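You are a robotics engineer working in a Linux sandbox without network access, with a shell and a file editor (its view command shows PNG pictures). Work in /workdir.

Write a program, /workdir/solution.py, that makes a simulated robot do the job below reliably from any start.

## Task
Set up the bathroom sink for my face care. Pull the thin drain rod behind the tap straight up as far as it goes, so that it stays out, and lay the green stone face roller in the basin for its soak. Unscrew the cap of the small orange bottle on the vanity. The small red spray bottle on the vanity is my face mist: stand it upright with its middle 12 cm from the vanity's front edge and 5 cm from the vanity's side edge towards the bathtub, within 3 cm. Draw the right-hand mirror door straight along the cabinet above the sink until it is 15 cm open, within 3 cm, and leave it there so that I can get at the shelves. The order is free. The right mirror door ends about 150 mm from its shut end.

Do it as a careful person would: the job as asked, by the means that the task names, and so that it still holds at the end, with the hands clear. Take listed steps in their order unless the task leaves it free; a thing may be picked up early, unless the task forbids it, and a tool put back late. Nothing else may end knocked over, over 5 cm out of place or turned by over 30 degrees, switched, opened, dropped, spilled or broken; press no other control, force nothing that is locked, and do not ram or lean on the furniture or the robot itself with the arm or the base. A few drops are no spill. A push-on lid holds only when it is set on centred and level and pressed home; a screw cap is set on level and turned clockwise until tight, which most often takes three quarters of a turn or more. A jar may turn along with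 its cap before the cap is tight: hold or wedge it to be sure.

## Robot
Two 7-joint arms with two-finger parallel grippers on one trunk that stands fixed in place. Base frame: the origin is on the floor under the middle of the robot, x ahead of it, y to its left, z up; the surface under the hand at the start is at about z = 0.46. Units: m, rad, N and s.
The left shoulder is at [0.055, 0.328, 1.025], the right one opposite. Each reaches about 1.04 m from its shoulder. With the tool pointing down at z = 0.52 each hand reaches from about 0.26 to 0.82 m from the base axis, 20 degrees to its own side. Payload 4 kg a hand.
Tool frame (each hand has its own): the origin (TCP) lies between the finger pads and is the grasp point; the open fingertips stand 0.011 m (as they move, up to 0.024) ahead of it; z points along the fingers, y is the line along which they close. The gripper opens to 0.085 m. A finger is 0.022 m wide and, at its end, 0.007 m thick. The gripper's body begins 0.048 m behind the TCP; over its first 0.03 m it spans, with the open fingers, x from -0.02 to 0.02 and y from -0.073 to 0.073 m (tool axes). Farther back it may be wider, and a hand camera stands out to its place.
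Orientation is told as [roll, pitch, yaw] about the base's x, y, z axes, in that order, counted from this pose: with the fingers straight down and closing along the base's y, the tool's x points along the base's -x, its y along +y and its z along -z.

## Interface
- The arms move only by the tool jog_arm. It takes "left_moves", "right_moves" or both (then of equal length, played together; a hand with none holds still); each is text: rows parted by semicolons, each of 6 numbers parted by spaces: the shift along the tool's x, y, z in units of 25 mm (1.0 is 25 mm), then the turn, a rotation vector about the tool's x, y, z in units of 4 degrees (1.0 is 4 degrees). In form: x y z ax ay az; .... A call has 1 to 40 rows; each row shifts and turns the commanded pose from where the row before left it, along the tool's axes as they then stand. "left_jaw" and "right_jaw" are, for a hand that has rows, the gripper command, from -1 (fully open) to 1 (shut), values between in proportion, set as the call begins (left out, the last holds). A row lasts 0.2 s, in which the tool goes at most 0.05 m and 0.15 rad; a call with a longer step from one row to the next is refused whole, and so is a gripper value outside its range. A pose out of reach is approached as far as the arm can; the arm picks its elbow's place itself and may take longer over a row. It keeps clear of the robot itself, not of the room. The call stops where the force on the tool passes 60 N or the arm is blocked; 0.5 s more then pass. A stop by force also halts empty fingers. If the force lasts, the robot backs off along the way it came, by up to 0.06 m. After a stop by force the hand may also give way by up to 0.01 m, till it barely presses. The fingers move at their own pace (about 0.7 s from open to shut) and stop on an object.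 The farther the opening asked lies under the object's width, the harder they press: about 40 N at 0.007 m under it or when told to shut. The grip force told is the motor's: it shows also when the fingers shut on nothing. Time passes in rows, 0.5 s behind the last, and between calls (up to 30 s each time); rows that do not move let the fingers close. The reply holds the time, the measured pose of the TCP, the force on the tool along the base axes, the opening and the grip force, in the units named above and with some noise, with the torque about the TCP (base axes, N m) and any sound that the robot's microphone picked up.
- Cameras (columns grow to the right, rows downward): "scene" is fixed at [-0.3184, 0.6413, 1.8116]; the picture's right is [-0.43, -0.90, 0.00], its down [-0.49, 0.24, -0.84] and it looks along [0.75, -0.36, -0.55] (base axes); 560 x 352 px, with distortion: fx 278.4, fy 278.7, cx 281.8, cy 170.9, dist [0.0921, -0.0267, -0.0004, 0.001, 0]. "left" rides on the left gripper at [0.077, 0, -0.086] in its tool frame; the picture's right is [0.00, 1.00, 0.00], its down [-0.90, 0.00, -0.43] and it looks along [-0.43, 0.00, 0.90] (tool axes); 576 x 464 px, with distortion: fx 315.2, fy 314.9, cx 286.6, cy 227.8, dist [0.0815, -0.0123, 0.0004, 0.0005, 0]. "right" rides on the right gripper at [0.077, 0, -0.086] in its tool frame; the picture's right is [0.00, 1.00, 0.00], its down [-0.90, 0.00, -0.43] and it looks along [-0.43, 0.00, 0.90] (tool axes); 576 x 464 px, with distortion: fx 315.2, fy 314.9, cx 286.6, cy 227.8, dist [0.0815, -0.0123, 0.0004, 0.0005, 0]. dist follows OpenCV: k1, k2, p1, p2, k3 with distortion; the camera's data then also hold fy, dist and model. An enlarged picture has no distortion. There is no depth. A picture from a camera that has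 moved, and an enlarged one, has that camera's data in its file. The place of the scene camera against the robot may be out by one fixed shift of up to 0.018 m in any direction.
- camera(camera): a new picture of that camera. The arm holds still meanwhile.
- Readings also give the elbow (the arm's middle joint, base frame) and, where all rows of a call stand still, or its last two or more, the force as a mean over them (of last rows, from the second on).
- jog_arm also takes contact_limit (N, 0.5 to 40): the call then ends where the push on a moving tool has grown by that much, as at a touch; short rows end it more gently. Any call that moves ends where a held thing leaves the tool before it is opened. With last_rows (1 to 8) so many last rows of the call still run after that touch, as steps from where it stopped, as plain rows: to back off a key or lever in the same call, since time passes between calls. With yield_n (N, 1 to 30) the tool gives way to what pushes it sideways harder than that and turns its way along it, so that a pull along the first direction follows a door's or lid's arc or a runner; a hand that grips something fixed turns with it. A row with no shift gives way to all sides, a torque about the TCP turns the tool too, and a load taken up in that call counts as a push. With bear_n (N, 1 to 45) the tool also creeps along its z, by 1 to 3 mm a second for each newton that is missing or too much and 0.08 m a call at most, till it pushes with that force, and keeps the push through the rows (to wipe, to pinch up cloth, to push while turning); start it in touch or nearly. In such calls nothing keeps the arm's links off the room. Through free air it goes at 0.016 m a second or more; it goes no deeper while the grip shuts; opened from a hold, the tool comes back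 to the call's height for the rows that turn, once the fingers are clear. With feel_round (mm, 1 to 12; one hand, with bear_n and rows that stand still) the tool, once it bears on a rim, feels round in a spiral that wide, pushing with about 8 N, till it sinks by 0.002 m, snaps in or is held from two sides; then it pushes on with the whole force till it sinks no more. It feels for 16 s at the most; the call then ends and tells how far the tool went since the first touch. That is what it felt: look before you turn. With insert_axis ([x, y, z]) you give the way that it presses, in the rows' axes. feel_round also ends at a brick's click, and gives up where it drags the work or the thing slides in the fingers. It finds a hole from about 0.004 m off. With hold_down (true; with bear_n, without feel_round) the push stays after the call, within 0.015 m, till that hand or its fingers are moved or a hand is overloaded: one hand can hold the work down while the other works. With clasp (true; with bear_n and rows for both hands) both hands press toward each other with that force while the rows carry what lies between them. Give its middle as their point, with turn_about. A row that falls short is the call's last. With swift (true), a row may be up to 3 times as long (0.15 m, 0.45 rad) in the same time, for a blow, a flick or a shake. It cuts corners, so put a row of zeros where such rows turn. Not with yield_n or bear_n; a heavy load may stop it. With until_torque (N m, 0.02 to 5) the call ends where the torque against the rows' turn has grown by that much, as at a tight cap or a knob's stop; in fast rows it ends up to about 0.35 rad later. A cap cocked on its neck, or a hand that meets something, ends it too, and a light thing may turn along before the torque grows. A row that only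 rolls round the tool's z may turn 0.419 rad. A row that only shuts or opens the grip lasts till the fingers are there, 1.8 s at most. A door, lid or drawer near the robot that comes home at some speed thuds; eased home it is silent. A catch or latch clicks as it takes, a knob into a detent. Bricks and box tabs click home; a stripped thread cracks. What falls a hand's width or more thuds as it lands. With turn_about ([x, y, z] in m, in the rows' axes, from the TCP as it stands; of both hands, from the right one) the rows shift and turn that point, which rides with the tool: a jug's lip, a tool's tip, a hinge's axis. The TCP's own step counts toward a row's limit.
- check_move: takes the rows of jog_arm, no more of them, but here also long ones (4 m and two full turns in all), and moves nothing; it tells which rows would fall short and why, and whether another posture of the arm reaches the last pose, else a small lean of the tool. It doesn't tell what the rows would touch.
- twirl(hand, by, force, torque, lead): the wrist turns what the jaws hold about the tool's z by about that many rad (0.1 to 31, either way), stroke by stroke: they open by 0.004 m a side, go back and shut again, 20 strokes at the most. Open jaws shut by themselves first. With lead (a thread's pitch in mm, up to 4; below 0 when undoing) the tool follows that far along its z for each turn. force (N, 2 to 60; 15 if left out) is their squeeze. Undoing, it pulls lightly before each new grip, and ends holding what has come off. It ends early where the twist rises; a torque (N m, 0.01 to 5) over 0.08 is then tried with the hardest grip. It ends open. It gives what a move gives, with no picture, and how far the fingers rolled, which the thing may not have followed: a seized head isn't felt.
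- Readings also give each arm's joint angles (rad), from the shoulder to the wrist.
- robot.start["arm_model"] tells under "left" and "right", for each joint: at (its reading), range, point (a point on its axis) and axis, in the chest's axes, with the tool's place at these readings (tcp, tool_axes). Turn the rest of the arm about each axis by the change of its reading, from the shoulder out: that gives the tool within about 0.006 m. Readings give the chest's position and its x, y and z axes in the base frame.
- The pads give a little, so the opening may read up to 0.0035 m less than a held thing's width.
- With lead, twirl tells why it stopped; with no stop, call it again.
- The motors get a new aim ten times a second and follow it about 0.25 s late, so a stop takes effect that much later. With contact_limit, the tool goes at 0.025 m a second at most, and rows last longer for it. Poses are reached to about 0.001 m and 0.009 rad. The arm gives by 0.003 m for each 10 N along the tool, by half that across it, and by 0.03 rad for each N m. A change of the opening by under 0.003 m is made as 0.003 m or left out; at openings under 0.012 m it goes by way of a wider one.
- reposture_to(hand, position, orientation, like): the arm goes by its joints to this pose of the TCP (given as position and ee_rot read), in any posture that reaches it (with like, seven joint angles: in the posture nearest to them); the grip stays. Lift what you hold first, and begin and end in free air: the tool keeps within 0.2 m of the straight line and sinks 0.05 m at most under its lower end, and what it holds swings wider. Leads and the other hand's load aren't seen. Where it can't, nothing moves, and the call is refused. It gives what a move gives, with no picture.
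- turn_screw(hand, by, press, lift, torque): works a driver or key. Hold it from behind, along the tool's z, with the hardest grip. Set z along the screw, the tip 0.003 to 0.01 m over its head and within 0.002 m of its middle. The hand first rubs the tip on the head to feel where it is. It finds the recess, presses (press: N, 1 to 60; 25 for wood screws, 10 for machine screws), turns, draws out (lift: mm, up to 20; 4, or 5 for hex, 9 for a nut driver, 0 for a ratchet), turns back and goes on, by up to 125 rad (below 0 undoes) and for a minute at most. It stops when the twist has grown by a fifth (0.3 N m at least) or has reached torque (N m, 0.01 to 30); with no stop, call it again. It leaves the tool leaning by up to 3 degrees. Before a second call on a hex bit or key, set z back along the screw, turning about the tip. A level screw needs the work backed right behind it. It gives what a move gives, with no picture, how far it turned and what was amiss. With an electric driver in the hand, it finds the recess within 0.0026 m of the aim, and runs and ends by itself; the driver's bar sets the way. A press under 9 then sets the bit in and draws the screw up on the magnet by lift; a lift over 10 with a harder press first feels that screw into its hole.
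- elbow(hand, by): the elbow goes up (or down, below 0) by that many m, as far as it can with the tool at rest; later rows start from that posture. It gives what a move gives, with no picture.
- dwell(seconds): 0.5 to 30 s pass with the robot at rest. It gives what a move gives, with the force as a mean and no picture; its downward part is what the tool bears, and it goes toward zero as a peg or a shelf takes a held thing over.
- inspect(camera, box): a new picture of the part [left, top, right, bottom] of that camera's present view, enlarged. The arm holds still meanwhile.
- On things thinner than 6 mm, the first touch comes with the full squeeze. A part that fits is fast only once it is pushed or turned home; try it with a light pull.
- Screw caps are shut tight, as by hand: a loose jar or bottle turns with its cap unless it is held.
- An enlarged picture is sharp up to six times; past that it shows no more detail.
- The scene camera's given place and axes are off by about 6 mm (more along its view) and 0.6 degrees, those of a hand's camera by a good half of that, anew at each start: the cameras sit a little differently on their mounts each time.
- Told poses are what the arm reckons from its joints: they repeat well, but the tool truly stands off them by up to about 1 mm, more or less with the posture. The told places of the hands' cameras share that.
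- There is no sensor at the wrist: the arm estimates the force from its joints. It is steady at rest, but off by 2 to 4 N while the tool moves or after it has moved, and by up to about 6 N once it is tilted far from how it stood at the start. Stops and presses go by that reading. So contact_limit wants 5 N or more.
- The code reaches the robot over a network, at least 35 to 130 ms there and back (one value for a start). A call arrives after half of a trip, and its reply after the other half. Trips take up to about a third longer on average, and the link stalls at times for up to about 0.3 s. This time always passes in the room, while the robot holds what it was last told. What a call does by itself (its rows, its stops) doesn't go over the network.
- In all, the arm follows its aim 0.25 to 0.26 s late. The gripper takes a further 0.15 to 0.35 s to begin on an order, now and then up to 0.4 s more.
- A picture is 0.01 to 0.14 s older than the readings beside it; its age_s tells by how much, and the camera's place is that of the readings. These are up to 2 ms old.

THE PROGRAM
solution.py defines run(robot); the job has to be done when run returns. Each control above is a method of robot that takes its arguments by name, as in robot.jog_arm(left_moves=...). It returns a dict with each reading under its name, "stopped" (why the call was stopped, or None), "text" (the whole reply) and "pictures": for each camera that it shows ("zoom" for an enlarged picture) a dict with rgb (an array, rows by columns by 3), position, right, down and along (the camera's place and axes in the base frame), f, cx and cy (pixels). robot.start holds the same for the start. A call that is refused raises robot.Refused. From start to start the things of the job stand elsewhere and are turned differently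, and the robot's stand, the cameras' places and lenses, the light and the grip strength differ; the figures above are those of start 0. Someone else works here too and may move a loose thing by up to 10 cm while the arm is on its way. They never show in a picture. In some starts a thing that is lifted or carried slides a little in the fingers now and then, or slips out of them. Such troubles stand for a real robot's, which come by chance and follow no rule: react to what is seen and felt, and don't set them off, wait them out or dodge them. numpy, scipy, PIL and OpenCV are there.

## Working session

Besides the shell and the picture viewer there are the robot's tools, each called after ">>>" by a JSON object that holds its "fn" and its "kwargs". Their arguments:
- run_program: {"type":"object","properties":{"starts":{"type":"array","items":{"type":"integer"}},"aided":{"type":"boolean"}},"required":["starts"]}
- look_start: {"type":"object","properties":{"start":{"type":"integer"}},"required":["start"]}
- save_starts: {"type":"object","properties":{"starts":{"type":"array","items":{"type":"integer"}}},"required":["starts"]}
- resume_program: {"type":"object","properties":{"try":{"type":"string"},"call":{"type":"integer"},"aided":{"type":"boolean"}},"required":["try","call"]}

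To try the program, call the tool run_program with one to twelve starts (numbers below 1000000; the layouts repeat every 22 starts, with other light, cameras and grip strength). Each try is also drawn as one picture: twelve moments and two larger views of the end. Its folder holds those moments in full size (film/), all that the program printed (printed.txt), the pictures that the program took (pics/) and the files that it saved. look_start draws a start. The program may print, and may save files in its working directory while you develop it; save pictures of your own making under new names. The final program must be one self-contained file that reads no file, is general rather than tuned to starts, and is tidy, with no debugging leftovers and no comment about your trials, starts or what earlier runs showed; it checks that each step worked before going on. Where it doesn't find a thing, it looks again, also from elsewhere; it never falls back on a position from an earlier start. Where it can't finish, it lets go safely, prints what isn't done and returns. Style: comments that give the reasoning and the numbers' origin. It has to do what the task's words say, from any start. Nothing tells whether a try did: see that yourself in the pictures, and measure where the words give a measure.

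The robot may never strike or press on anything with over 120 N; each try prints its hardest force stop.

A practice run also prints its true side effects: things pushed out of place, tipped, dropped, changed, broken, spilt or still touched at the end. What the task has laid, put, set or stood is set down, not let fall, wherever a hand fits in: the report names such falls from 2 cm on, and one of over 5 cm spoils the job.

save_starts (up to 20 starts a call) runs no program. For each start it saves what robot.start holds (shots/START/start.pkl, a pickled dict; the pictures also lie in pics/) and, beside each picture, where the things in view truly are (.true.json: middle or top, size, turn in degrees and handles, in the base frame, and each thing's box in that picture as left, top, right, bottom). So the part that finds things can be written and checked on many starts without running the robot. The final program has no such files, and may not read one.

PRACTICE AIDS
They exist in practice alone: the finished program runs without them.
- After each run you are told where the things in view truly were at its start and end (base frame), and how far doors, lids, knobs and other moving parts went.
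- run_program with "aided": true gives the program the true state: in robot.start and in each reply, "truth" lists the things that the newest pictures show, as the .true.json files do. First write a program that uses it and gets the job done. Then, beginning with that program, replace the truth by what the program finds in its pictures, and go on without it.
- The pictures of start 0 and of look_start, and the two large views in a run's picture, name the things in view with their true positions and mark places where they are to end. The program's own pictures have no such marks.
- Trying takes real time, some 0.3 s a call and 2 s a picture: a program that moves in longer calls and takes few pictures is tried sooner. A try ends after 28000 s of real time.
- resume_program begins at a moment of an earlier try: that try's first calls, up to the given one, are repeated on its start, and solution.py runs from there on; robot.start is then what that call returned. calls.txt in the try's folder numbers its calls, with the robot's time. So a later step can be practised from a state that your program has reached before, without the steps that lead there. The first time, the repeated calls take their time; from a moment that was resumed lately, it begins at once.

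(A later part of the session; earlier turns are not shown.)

View /workdir/v/m.png

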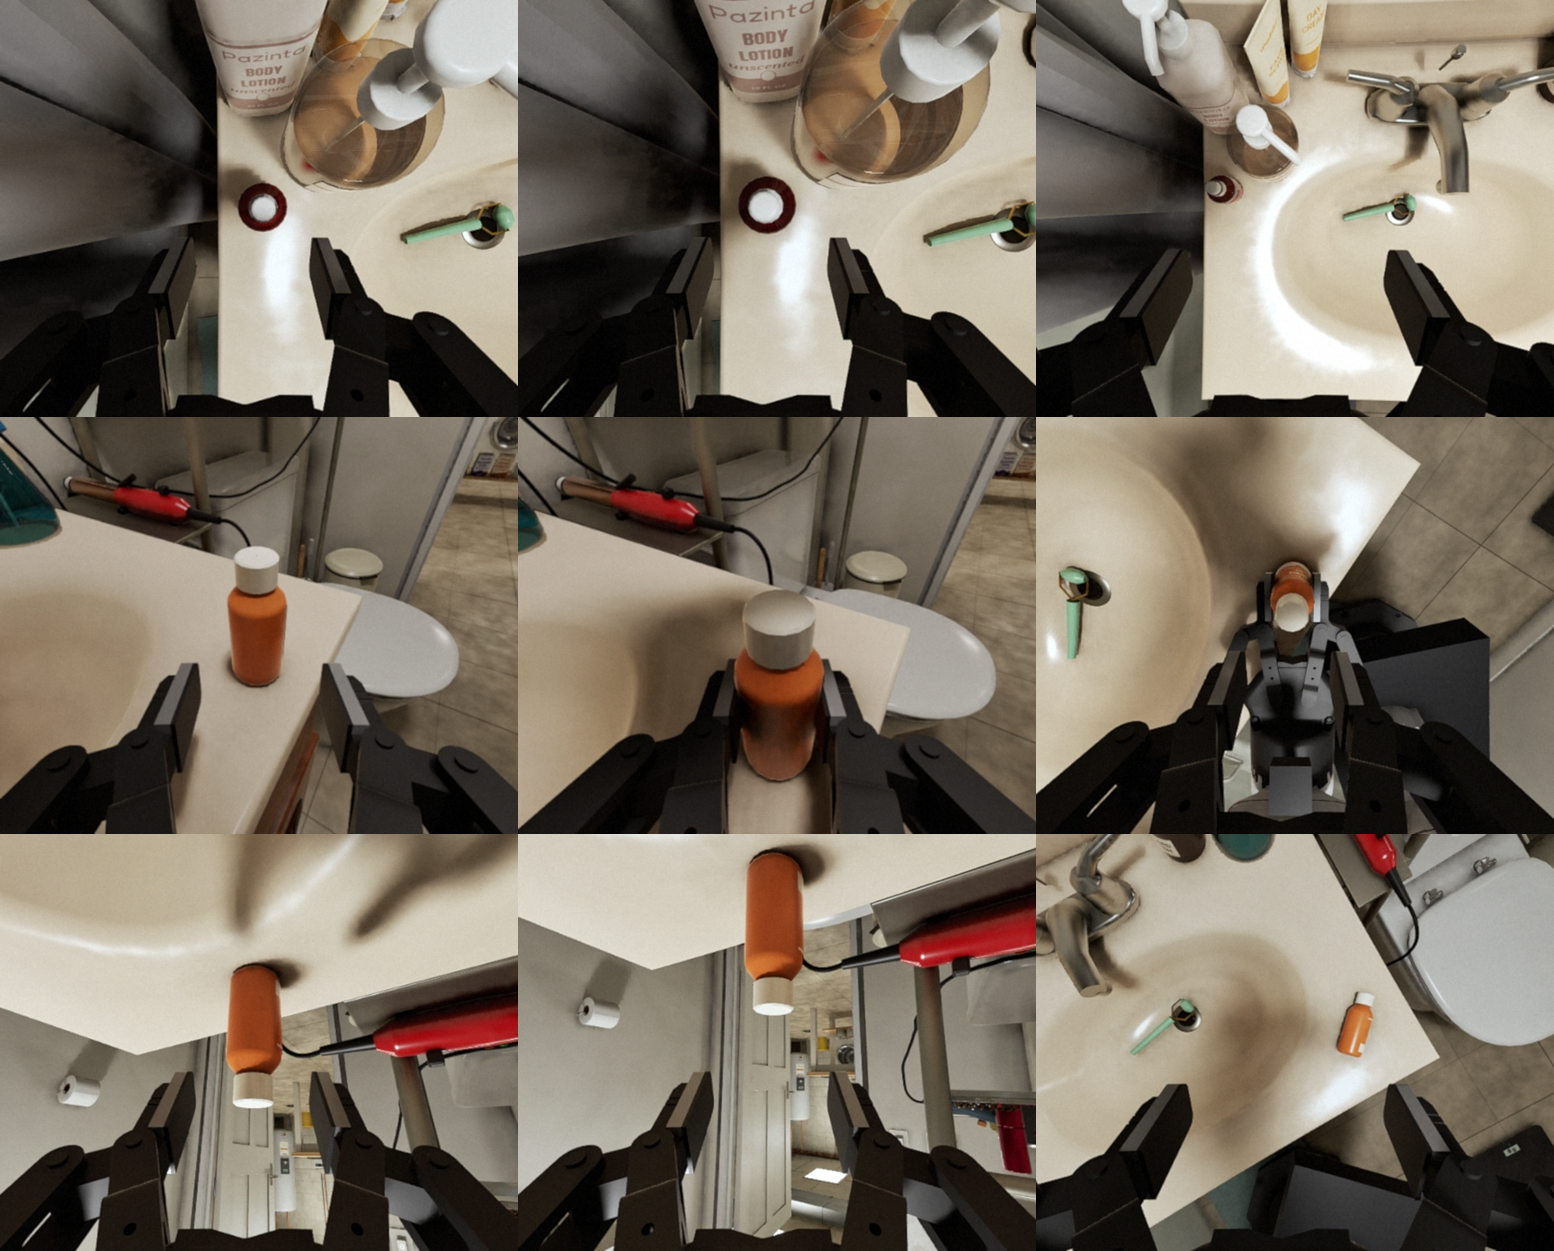

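```bash
cd /workdir && cat runs/015_start14/pics/262_left.json | head -c 900; echo; cp solution.py sol_015.py; cat > solution.py <<'E'
import numpy as np
np.set_printoptions(precision=4,suppress=True,linewidth=200)
def show(r):
    for t in r.get('truth') or []:
        if 'gel' in t['name']: print({k:v for k,v in t.items() if k!='box'})
def run(robot):
    print(robot.start['text'])
    show(robot.camera(camera='left'))
    r=robot.twirl(hand='right',by=-2.0,force=40,torque=1.0,lead=-2.5);print(r['text'])
    show(robot.camera(camera='left'));show(robot.camera(camera='right'))
    r=robot.twirl(hand='right',by=-2.0,force=60,torque=2.0,lead=-2.5);print(r['text'])
    show(robot.camera(camera='left'));show(robot.camera(camera='right'))
E
```

```text
{"position": [0.1532, -0.5687, 0.9676], "right": [-0.9642, 0.2654, -0.0023], "down": [0.1709, 0.6147, -0.77], "along": [-0.2029, -0.7428, -0.638], "f": 315.2, "cx": 286.6, "cy": 227.8, "fy": 314.9, "dist": [0.0815, -0.0123, 0.0004, 0.0005, 0], "model": "radial", "age_s": 0.127}
```

>>> {"fn": "resume_program", "kwargs": {"try": "015_start14", "call": 230, "aided": true}}

```text
start 14: the program ran to its end; ended at 373 s after 7 calls; force stops 0; side effects: travel shower gel is still touched; picture: runs/016_start14/film.png
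truly, at the start (base frame, m): jade face roller middle [0.145, -0.641, 0.838], turned 4.0 degrees; bathroom sink top [0.408, -0.646, 0.706], turned -45.0 degrees; right mirror door middle [0.478, -0.805, 1.505], slid to 0.0 (shut 0.0, open 0.27); travel shower gel middle [0.199, -0.796, 0.869], turned -31.0 degrees; face mist bottle middle [0.644, -0.482, 0.87], turned -115.0 degrees; vanity far corner top [0.513, -0.364, 0.829], turned -45.0 degrees; hand soap pump middle [0.631, -0.557, 0.997], slid to -0.0 (shut 0.0, open 0.014); face mist spray button middle [0.644, -0.482, 0.919], slid to -0.0 (shut 0.0, open 0.005); body lotion pump middle [0.717, -0.553, 1.047], slid to -0.0 (shut 0.0, open 0.014); hand soap bottle middle [0.641, -0.556, 0.899], turned -85.0 degrees
truly, at the end (base frame, m): jade face roller middle [0.452, -0.631, 0.722], turned -122.0 degrees; bathroom sink top [0.408, -0.646, 0.706], turned -45.0 degrees; right mirror door middle [0.583, -0.699, 1.505], slid to 0.1493 (shut 0.0, open 0.27); travel shower gel middle [0.135, -0.639, 0.871], turned -31.0 degrees; face mist bottle middle [0.644, -0.482, 0.87], turned -115.0 degrees; vanity far corner top [0.513, -0.364, 0.829], turned -45.0 degrees; travel shower gel cap middle [0.135, -0.639, 0.909], turned -31.0 degrees; sink stopper middle [0.421, -0.658, 0.705], slid to 0.006 (shut 0.0, open 0.006); curling iron cord middle [0.242, -0.942, 0.719]; water spray bottle middle [0.353, -0.928, 0.917], turned -120.0 degrees; curling iron middle [0.225, -0.992, 0.843], turned -45.0 degrees; cold sink handle middle [0.493, -0.799, 0.888], turned to 0.0 degrees (shut 0.0, open 70.0); beard wash pump middle [0.43, -0.889, 0.997], slid to -0.0 (shut 0.0, open 0.014); beard wash bottle middle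 [0.433, -0.896, 0.899], turned -155.0 degrees; hair dryer cord middle [0.149, -1.038, 0.927]
truly, parts that move: right mirror door slides from 0 (shut) to 270 (open) mm: 0 at the start, 0 to 149.3 on the way, 149.3 at the end; hand soap pump slides from 0 (shut) to 14 (open) mm: -0 at the start, -0 to -0 on the way, -0 at the end; face mist spray button slides from 0 (shut) to 5 (open) mm: -0 at the start, -0 to -0 on the way, -0 at the end; body lotion pump slides from 0 (shut) to 14 (open) mm: -0 at the start, -0 to -0 on the way, -0 at the end; beard wash pump slides from 0 (shut) to 14 (open) mm: -0 at the start, -0 to -0 on the way, -0 at the end; cold sink handle turns from 0 (shut) to 70 (open) degrees: 0 at the start, 0 to 0 on the way, 0 at the end; hot sink handle turns from 0 (shut) to 70 (open) degrees: 0 at the start, 0 to 0 on the way, 0 at the end; day cream tube flip cap turns from 0 (shut) to 150 (open) degrees: -0 at the start, -0 to -0 on the way, -0 at the end
ition: [0.1336, -0.6385, 0.9269]
right_ee_rot: [0.0, 0.001, -2.983]
right_force: [-1.3, -0.4, -0.6]
right_mean force: [-1.24, -0.4, -0.63]
right_torque: [0.0, -0.26, -0.09]
right_grip_width: 0.035
right_grip_force: 0.0
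right_joint angles: [-0.529, 0.25, 0.984, 2.11, -0.265, 0.908, 1.824]
right_elbow: [0.15, -0.392, 1.4311]
chest position: [0.0001, -0.0001, 1.0247]
chest axes: [[1.0, 0.0, 0.0], [0.0, 1.0, 0.0], [0.0, 0.0, 1.0]]
fingers rolled: -2.007
strokes: 2
{'name': 'travel shower gel', 'centre': [0.135, -0.639, 0.87], 'size': [0.034, 0.034, 0.081], 'yaw': -31.0, 'tilt': 0, 'foot_top_z': [0.829, 0.91]}
{'name': 'travel shower gel cap', 'centre': [0.135, -0.639, 0.907], 'size': [0.023, 0.023, 0.015], 'yaw': -31.0, 'tilt': 0, 'foot_top_z': [0.9, 0.915]}
{'name': 'travel shower gel', 'centre': [0.135, -0.639, 0.87], 'size': [0.034, 0.034, 0.081], 'yaw': -31.0, 'tilt': 0, 'foot_top_z': [0.829, 0.91]}
{'name': 'travel shower gel cap', 'centre': [0.135, -0.639, 0.907], 'size': [0.023, 0.023, 0.015], 'yaw': -31.0, 'tilt': 0, 'foot_top_z': [0.9, 0.915]}
clock: 373.2
left_position: [0.1372, -0.6322, 0.873]
left_ee_rot: [-0.016, 1.328, 1.297]
left_force: [-1.8, -1.2, -3.5]
left_mean force: [-2.06, -1.09, -3.58]
left_torque: [-0.32, 0.33, 0.06]
left_grip_width: 0.0315
left_grip_force: 23.1
left_joint angles: [1.325, 1.393, -0.068, 0.684, -1.957, 0.496, 2.208]
left_elbow: [0.1661, -0.07, 1.0992]
right_position: [0.1349, -0.639, 0.9279]
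right_ee_rot: [0.004, -0.003, -2.051]
right_force: [-1.3, -0.9, -0.3]
right_mean force: [-1.33, -0.79, -0.01]
right_torque: [0.42, -0.29, -0.08]
right_grip_width: 0.0346
right_grip_force: 0.1
right_joint angles: [-0.752, 0.199, 0.689, 2.105, -0.164, 0.883, 2.625]
right_elbow: [0.1191, -0.3939, 1.4359]
chest position: [0.0001, -0.0001, 1.0247]
chest axes: [[1.0, 0.0, 0.0], [0.0, 1.0, 0.0], [0.0, 0.0, 1.0]]
fingers rolled: -2.007
strokes: 2
{'name': 'travel shower gel', 'centre': [0.135, -0.639, 0.871], 'size': [0.034, 0.034, 0.081], 'yaw': -31.0, 'tilt': 0, 'foot_top_z': [0.83, 0.912]}
{'name': 'travel shower gel cap', 'centre': [0.135, -0.639, 0.909], 'size': [0.023, 0.023, 0.015], 'yaw': -31.0, 'tilt': 0, 'foot_top_z': [0.901, 0.917]}
{'name': 'travel shower gel', 'centre': [0.135, -0.639, 0.871], 'size': [0.034, 0.034, 0.081], 'yaw': -31.0, 'tilt': 0, 'foot_top_z': [0.83, 0.912]}
{'name': 'travel shower gel cap', 'centre': [0.135, -0.639, 0.909], 'size': [0.023, 0.023, 0.015], 'yaw': -31.0, 'tilt': 0, 'foot_top_z': [0.901, 0.917]}
```

```bash
cd /workdir && cut -c1-260 runs/016_start14/printed.txt; grep -h -A3 "take cap\|take gel" runs/015_start11/printed.txt runs/014_start3/printed.txt | cut -c1-250
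```

```text
clock: 344.4
left_position: [0.1369, -0.6313, 0.8719]
left_ee_rot: [-0.008, 1.325, 1.295]
left_force: [-2.6, -2.1, -2.5]
left_mean force: [-2.61, -2.17, -2.54]
left_torque: [-0.22, 0.17, 0.17]
left_grip_width: 0.0315
left_grip_force: 22.8
left_joint angles: [1.323, 1.396, -0.063, 0.679, -1.936, 0.506, 2.185]
left_elbow: [0.1671, -0.0701, 1.0982]
right_position: [0.1343, -0.6401, 0.9265]
right_ee_rot: [-0.006, -0.002, 1.306]
right_force: [-1.1, 0.0, 1.5]
right_mean force: [-1.02, 0.05, 1.54]
right_torque: [0.04, -0.39, 0.02]
right_grip_width: 0.0228
right_grip_force: 23.0
right_joint angles: [-0.258, 0.604, 1.607, 2.112, -0.674, 1.155, 0.351]
right_elbow: [0.293, -0.4041, 1.368]
right joints allow a turn about the tool's z of: [4.014, -3.316]
chest position: [0.0001, -0.0001, 1.0247]
chest axes: [[1.0, 0.0, 0.0], [0.0, 1.0, 0.0], [0.0, 0.0, 1.0]]
{'name': 'travel shower gel', 'centre': [0.134, -0.638, 0.87], 'size': [0.034, 0.034, 0.081], 'yaw': -31.0, 'tilt': 0, 'foot_top_z': [0.829, 0.91]}
{'name': 'travel shower gel cap', 'centre': [0.134, -0.638, 0.907], 'size': [0.023, 0.023, 0.015], 'yaw': -31.0, 'tilt': 0, 'foot_top_z': [0.9, 0.915]}
clock: 354.6
left_position: [0.137, -0.6317, 0.8719]
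left_ee_rot: [-0.007, 1.327, 1.302]
left_force: [-1.4, -0.2, -1.4]
left_mean force: [-1.3, -0.37, -1.47]
left_torque: [-0.07, 0.18, 0.09]
left_grip_width: 0.0315
left_grip_force: 22.6
left_joint angles: [1.325, 1.396, -0.066, 0.681, -1.946, 0.501, 2.194]
left_elbow: [0.166, -0.0703, 1.098]
right_position: [0.1336, -0.6385, 0.9269]
right_ee_rot: [0.0, 0.001, -2.983]
right_force: [-1.3, -0.4, -0.6]
right_mean force: [-1.24, -0.4, -0.63]
right_torque: [0.0, -0.26, -0.09]
right_grip_width: 0.035
right_grip_force: 0.0
right_joint angles: [-0.529, 0.25, 0.984, 2.11, -0.265, 0.908, 1.824]
right_elbow: [0.15, -0.392, 1.4311]
chest position: [0.0001, -0.0001, 1.0247]
chest axes: [[1.0, 0.0, 0.0], [0.0, 1.0, 0.0], [0.0, 0.0, 1.0]]
fingers rolled: -2.007
strokes: 2
{'name': 'travel shower gel', 'centre': [0.135, -0.639, 0.87], 'size': [0.034, 0.034, 0.081], 'yaw': -31.0, 'tilt': 0, 'foot_top_z': [0.829, 0.91]}
{'name': 'travel shower gel cap', 'centre': [0.135, -0.639, 0.907], 'size': [0.023, 0.023, 0.015], 'yaw': -31.0, 'tilt': 0, 'foot_top_z': [0.9, 0.915]}
{'name': 'travel shower gel', 'centre': [0.135, -0.639, 0.87], 'size': [0.034, 0.034, 0.081], 'yaw': -31.0, 'tilt': 0, 'foot_top_z': [0.829, 0.91]}
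{'name': 'travel shower gel cap', 'centre': [0.135, -0.639, 0.907], 'size': [0.023, 0.023, 0.015], 'yaw': -31.0, 'tilt': 0, 'foot_top_z': [0.9, 0.915]}
clock: 373.2
left_position: [0.1372, -0.6322, 0.873]
left_ee_rot: [-0.016, 1.328, 1.297]
left_force: [-1.8, -1.2, -3.5]
left_mean force: [-2.06, -1.09, -3.58]
left_torque: [-0.32, 0.33, 0.06]
left_grip_width: 0.0315
left_grip_force: 23.1
left_joint angles: [1.325, 1.393, -0.068, 0.684, -1.957, 0.496, 2.208]
left_elbow: [0.1661, -0.07, 1.0992]
right_position: [0.1349, -0.639, 0.9279]
right_ee_rot: [0.004, -0.003, -2.051]
right_force: [-1.3, -0.9, -0.3]
right_mean force: [-1.33, -0.79, -0.01]
right_torque: [0.42, -0.29, -0.08]
right_grip_width: 0.0346
right_grip_force: 0.1
right_joint angles: [-0.752, 0.199, 0.689, 2.105, -0.164, 0.883, 2.625]
right_elbow: [0.1191, -0.3939, 1.4359]
chest position: [0.0001, -0.0001, 1.0247]
chest axes: [[1.0, 0.0, 0.0], [0.0, 1.0, 0.0], [0.0, 0.0, 1.0]]
fingers rolled: -2.007
strokes: 2
{'name': 'travel shower gel', 'centre': [0.135, -0.639, 0.871], 'size': [0.034, 0.034, 0.081], 'yaw': -31.0, 'tilt': 0, 'foot_top_z': [0.83, 0.912]}
{'name': 'travel shower gel cap', 'centre': [0.135, -0.639, 0.909], 'size': [0.023, 0.023, 0.015], 'yaw': -31.0, 'tilt': 0, 'foot_top_z': [0.901, 0.917]}
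{'name': 'travel shower gel', 'centre': [0.135, -0.639, 0.871], 'size': [0.034, 0.034, 0.081], 'yaw': -31.0, 'tilt': 0, 'foot_top_z': [0.83, 0.912]}
{'name': 'travel shower gel cap', 'centre': [0.135, -0.639, 0.909], 'size': [0.023, 0.023, 0.015], 'yaw': -31.0, 'tilt': 0, 'foot_top_z': [0.901, 0.917]}
take gel bottle left 0.0325 [0.3984 1.7004 1.9   ] [ 0.0023 -0.4259 -0.9047] [-0.0007  0.9048 -0.4259]
set down True [-0.0002  0.0003  0.0057] [-1.0022  2.3991  1.2   ] 0.0325
   bottle score orange [1.0] share 0.42 [-0.0008 -0.0001]
   seen gel [-0.1432 -0.2459  0.829 ] err mm [ -1.3 -12.9] t 189.3
--
take gel bottle right 0.0325 [ 3.2984  1.7031 -1.5   ] [ 0.2501  0.9389 -0.2365] [0.0602 0.2287 0.9716]
   bottle score orange [0.77, 0.09] share 0.37 [0.0011 0.0077]
   seen gel [-0.1451 -0.2387  0.829 ] err mm [-2.3 -6.7] t 267.2
take cap left 0.0224 [1.5995 0.5015 0.8   ] [ 0.003   0.0033 -1.    ] [0.2612 0.9653 0.004 ]
fingers rolled: -8.378
strokes: 4
stopped: it has come off its thread and is still held (array([0.0019, 0.0041, 0.0089]), array([-0.0026, -0.006 ,  2.0915])) [0.0991 1.0001 0.3   ] [ 4.1987  1.4039 -3.7   ]
--
take gel bottle left 0.0319 [0.0987 1.4001 1.5   ] [ 0.0005 -0.1702 -0.9854] [-0.0027  0.9854 -0.1702]
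set down True [-0.     -0.0007  0.0066] [-0.3026  2.7997  1.2   ] 0.0319
   bottle score orange [0.94] share 0.56 [-0.0028 -0.0046]
   seen gel [-0.0362 -0.3044  0.829 ] err mm [-0.4 -9.4] t 378.3
```

```bash
cd /workdir
cat > solution.py <<'E'
import numpy as np
np.set_printoptions(precision=4,suppress=True,linewidth=200)
def show(r):
    print([ (t['name'][-3:],t['centre'],t['yaw'],t['tilt']) for t in r.get('truth') or [] if 'gel' in t['name']])
def line(r):
    print('%.1f'%r['clock'],'yaw %.3f'%r['right_ee_rot'][2],'Tr',r['right_torque'],'Tl',r['left_torque'],'Fr',r['right_force'],'w',r['right_grip_width'],r['right_grip_force'],r['stopped'])
def run(robot):
    line(robot.start)
    for k in range(14):
        line(robot.jog_arm(right_moves="0 0 0 0 0 -0.15; 0 0 0 0 0 0;0 0 0 0 0 0"))
    show(robot.camera(camera='left'))
    for k in range(4):
        line(robot.jog_arm(right_moves="0 0 0 0 0 -1;0 0 0 0 0 -1;0 0 0 0 0 -1"))
    show(robot.camera(camera='left'))
    line(robot.dwell(seconds=3))
    for k in range(3):
        line(robot.jog_arm(right_moves="0 0 0 0 0 -6;0 0 0 0 0 -6"))
    show(robot.camera(camera='left'))
E
```

```text
(no output)
```

>>> {"fn": "resume_program", "kwargs": {"try": "015_start14", "call": 230, "aided": true}}

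```text
start 14: the program ran to its end; ended at 373 s after 25 calls; force stops 0; side effects: travel shower gel is still touched; travel shower gel/cap is still touched; picture: runs/017_start14/film.png
truly, at the start (base frame, m): jade face roller middle [0.145, -0.641, 0.838], turned 4.0 degrees; bathroom sink top [0.408, -0.646, 0.706], turned -45.0 degrees; right mirror door middle [0.478, -0.805, 1.505], slid to 0.0 (shut 0.0, open 0.27); travel shower gel middle [0.199, -0.796, 0.869], turned -31.0 degrees; face mist bottle middle [0.644, -0.482, 0.87], turned -115.0 degrees; vanity far corner top [0.513, -0.364, 0.829], turned -45.0 degrees; hand soap pump middle [0.631, -0.557, 0.997], slid to -0.0 (shut 0.0, open 0.014); face mist spray button middle [0.644, -0.482, 0.919], slid to -0.0 (shut 0.0, open 0.005); body lotion pump middle [0.717, -0.553, 1.047], slid to -0.0 (shut 0.0, open 0.014); hand soap bottle middle [0.641, -0.556, 0.899], turned -85.0 degrees
truly, at the end (base frame, m): jade face roller middle [0.452, -0.631, 0.722], turned -122.0 degrees; bathroom sink top [0.408, -0.646, 0.706], turned -45.0 degrees; right mirror door middle [0.583, -0.699, 1.505], slid to 0.1493 (shut 0.0, open 0.27); travel shower gel middle [0.134, -0.639, 0.87], turned -31.0 degrees; face mist bottle middle [0.644, -0.482, 0.87], turned -115.0 degrees; vanity far corner top [0.513, -0.364, 0.829], turned -45.0 degrees; travel shower gel cap middle [0.133, -0.639, 0.907], turned -31.0 degrees; sink stopper middle [0.421, -0.658, 0.705], slid to 0.006 (shut 0.0, open 0.006); curling iron cord middle [0.242, -0.942, 0.719]; water spray bottle middle [0.353, -0.928, 0.917], turned -120.0 degrees; beard wash pump middle [0.43, -0.889, 0.997], slid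 to -0.0 (shut 0.0, open 0.014); cold sink handle middle [0.493, -0.799, 0.888], turned to 0.0 degrees (shut 0.0, open 70.0); beard wash bottle middle [0.433, -0.896, 0.899], turned -155.0 degrees; hair dryer cord middle [0.149, -1.038, 0.927]
truly, parts that move: right mirror door slides from 0 (shut) to 270 (open) mm: 0 at the start, 0 to 149.3 on the way, 149.3 at the end; hand soap pump slides from 0 (shut) to 14 (open) mm: -0 at the start, -0 to -0 on the way, -0 at the end; face mist spray button slides from 0 (shut) to 5 (open) mm: -0 at the start, -0 to -0 on the way, -0 at the end; body lotion pump slides from 0 (shut) to 14 (open) mm: -0 at the start, -0 to -0 on the way, -0 at the end; sink stopper slides from 0 (shut) to 6 (open) mm: 6 at the start, 6 to 6 on the way, 6 at the end; beard wash pump slides from 0 (shut) to 14 (open) mm: -0 at the start, -0 to -0 on the way, -0 at the end; cold sink handle turns from 0 (shut) to 70 (open) degrees: 0 at the start, 0 to 0 on the way, 0 at the end; hot sink handle turns from 0 (shut) to 70 (open) degrees: 0 at the start, 0 to 0 on the way, 0 at the end
 None
345.5 yaw 1.312 Tr [-0.06, -0.31, -0.07] Tl [-0.24, 0.23, 0.29] Fr [-0.2, 0.0, 0.8] w 0.0228 22.9 None
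346.6 yaw 1.320 Tr [-0.01, -0.29, -0.17] Tl [-0.24, 0.21, 0.39] Fr [0.5, -0.3, 1.4] w 0.0228 22.6 None
347.8 yaw 1.326 Tr [0.12, -0.45, -0.3] Tl [-0.24, 0.22, 0.55] Fr [-0.3, -1.7, 1.0] w 0.0228 22.9 None
348.9 yaw 1.335 Tr [0.17, -0.4, -0.34] Tl [-0.27, 0.25, 0.54] Fr [0.4, -2.9, 0.8] w 0.0228 22.7 None
350.1 yaw 1.349 Tr [0.18, -0.26, -0.4] Tl [-0.22, 0.21, 0.51] Fr [0.7, -1.6, 0.5] w 0.0228 22.3 None
351.2 yaw 1.360 Tr [0.13, -0.23, -0.3] Tl [-0.01, 0.16, 0.47] Fr [1.4, -1.8, 1.4] w 0.0228 23.5 None
352.4 yaw 1.370 Tr [0.18, -0.27, -0.36] Tl [0.0, 0.14, 0.48] Fr [0.5, -2.0, 1.7] w 0.0228 23.3 None
353.5 yaw 1.379 Tr [0.11, -0.34, -0.35] Tl [0.0, 0.15, 0.47] Fr [-0.5, -1.1, 1.2] w 0.0228 23.1 None
354.7 yaw 1.391 Tr [-0.09, -0.4, -0.3] Tl [-0.06, 0.17, 0.36] Fr [-0.1, -0.8, 0.6] w 0.0228 23.2 None
356.6 yaw 1.403 Tr [0.06, -0.29, -0.24] Tl [0.02, 0.24, 0.18] Fr [1.7, -1.3, 0.2] w 0.0228 23.0 None
357.7 yaw 1.414 Tr [0.1, -0.33, -0.24] Tl [-0.06, 0.22, 0.27] Fr [1.6, -1.9, 0.6] w 0.0228 22.7 None
358.9 yaw 1.426 Tr [0.09, -0.46, -0.15] Tl [-0.01, 0.22, 0.27] Fr [0.4, -1.0, -0.1] w 0.0228 23.1 None
360.0 yaw 1.436 Tr [0.07, -0.43, -0.16] Tl [-0.02, 0.21, 0.14] Fr [1.3, -1.9, 0.2] w 0.0232 22.8 None
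361.1 yaw 1.451 Tr [-0.15, -0.34, -0.14] Tl [-0.07, 0.16, 0.17] Fr [1.8, -0.7, 0.8] w 0.0232 22.9 None
[('gel', [0.134, -0.639, 0.87], -31.0, 0), ('cap', [0.134, -0.639, 0.907], -31.0, 0)]
362.3 yaw 1.656 Tr [0.1, -0.06, -0.32] Tl [-0.02, 0.21, 0.32] Fr [2.7, -0.7, 0.2] w 0.0228 23.1 None
363.5 yaw 1.864 Tr [0.18, -0.19, -0.22] Tl [-0.04, 0.04, 0.3] Fr [1.9, -1.6, 0.7] w 0.0228 22.8 None
364.6 yaw 2.077 Tr [0.04, -0.29, -0.32] Tl [0.02, 0.1, 0.46] Fr [1.3, -1.7, -0.8] w 0.0232 22.6 None
365.8 yaw 2.292 Tr [0.18, -0.24, -0.02] Tl [-0.04, 0.09, 0.22] Fr [2.2, 0.5, -0.1] w 0.0228 23.1 None
[('gel', [0.134, -0.639, 0.87], -31.0, 0), ('cap', [0.133, -0.639, 0.907], -31.0, 0)]
369.4 yaw 2.290 Tr [0.13, -0.21, -0.01] Tl [-0.02, 0.11, 0.22] Fr [1.8, 1.3, 0.7] w 0.0228 23.3 None
370.5 yaw 3.128 Tr [0.37, -0.22, -0.23] Tl [-0.31, 0.23, 0.4] Fr [0.6, 1.4, 1.0] w 0.0232 22.4 None
371.8 yaw -2.320 Tr [0.04, -0.01, -0.19] Tl [-0.01, 0.28, 0.19] Fr [-0.1, 0.7, 0.0] w 0.0224 22.8 None
373.0 yaw -1.482 Tr [0.08, -0.02, -0.32] Tl [-0.08, 0.24, 0.18] Fr [1.7, -0.8, 1.4] w 0.0228 22.1 None
[('gel', [0.134, -0.639, 0.87], -31.0, 0), ('cap', [0.133, -0.639, 0.907], -31.0, 0)]
```

```bash
cd /workdir
cat > solution.py <<'E'
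def run(robot):
    z="0 0 0 0 0 0"
    robot.jog_arm(left_moves=z,right_moves=z,left_jaw=1,right_jaw=1)
    r=robot.dwell(seconds=1)
    print('grip',r['left_grip_force'],r['right_grip_force'])
E
```

```text
(no output)
```

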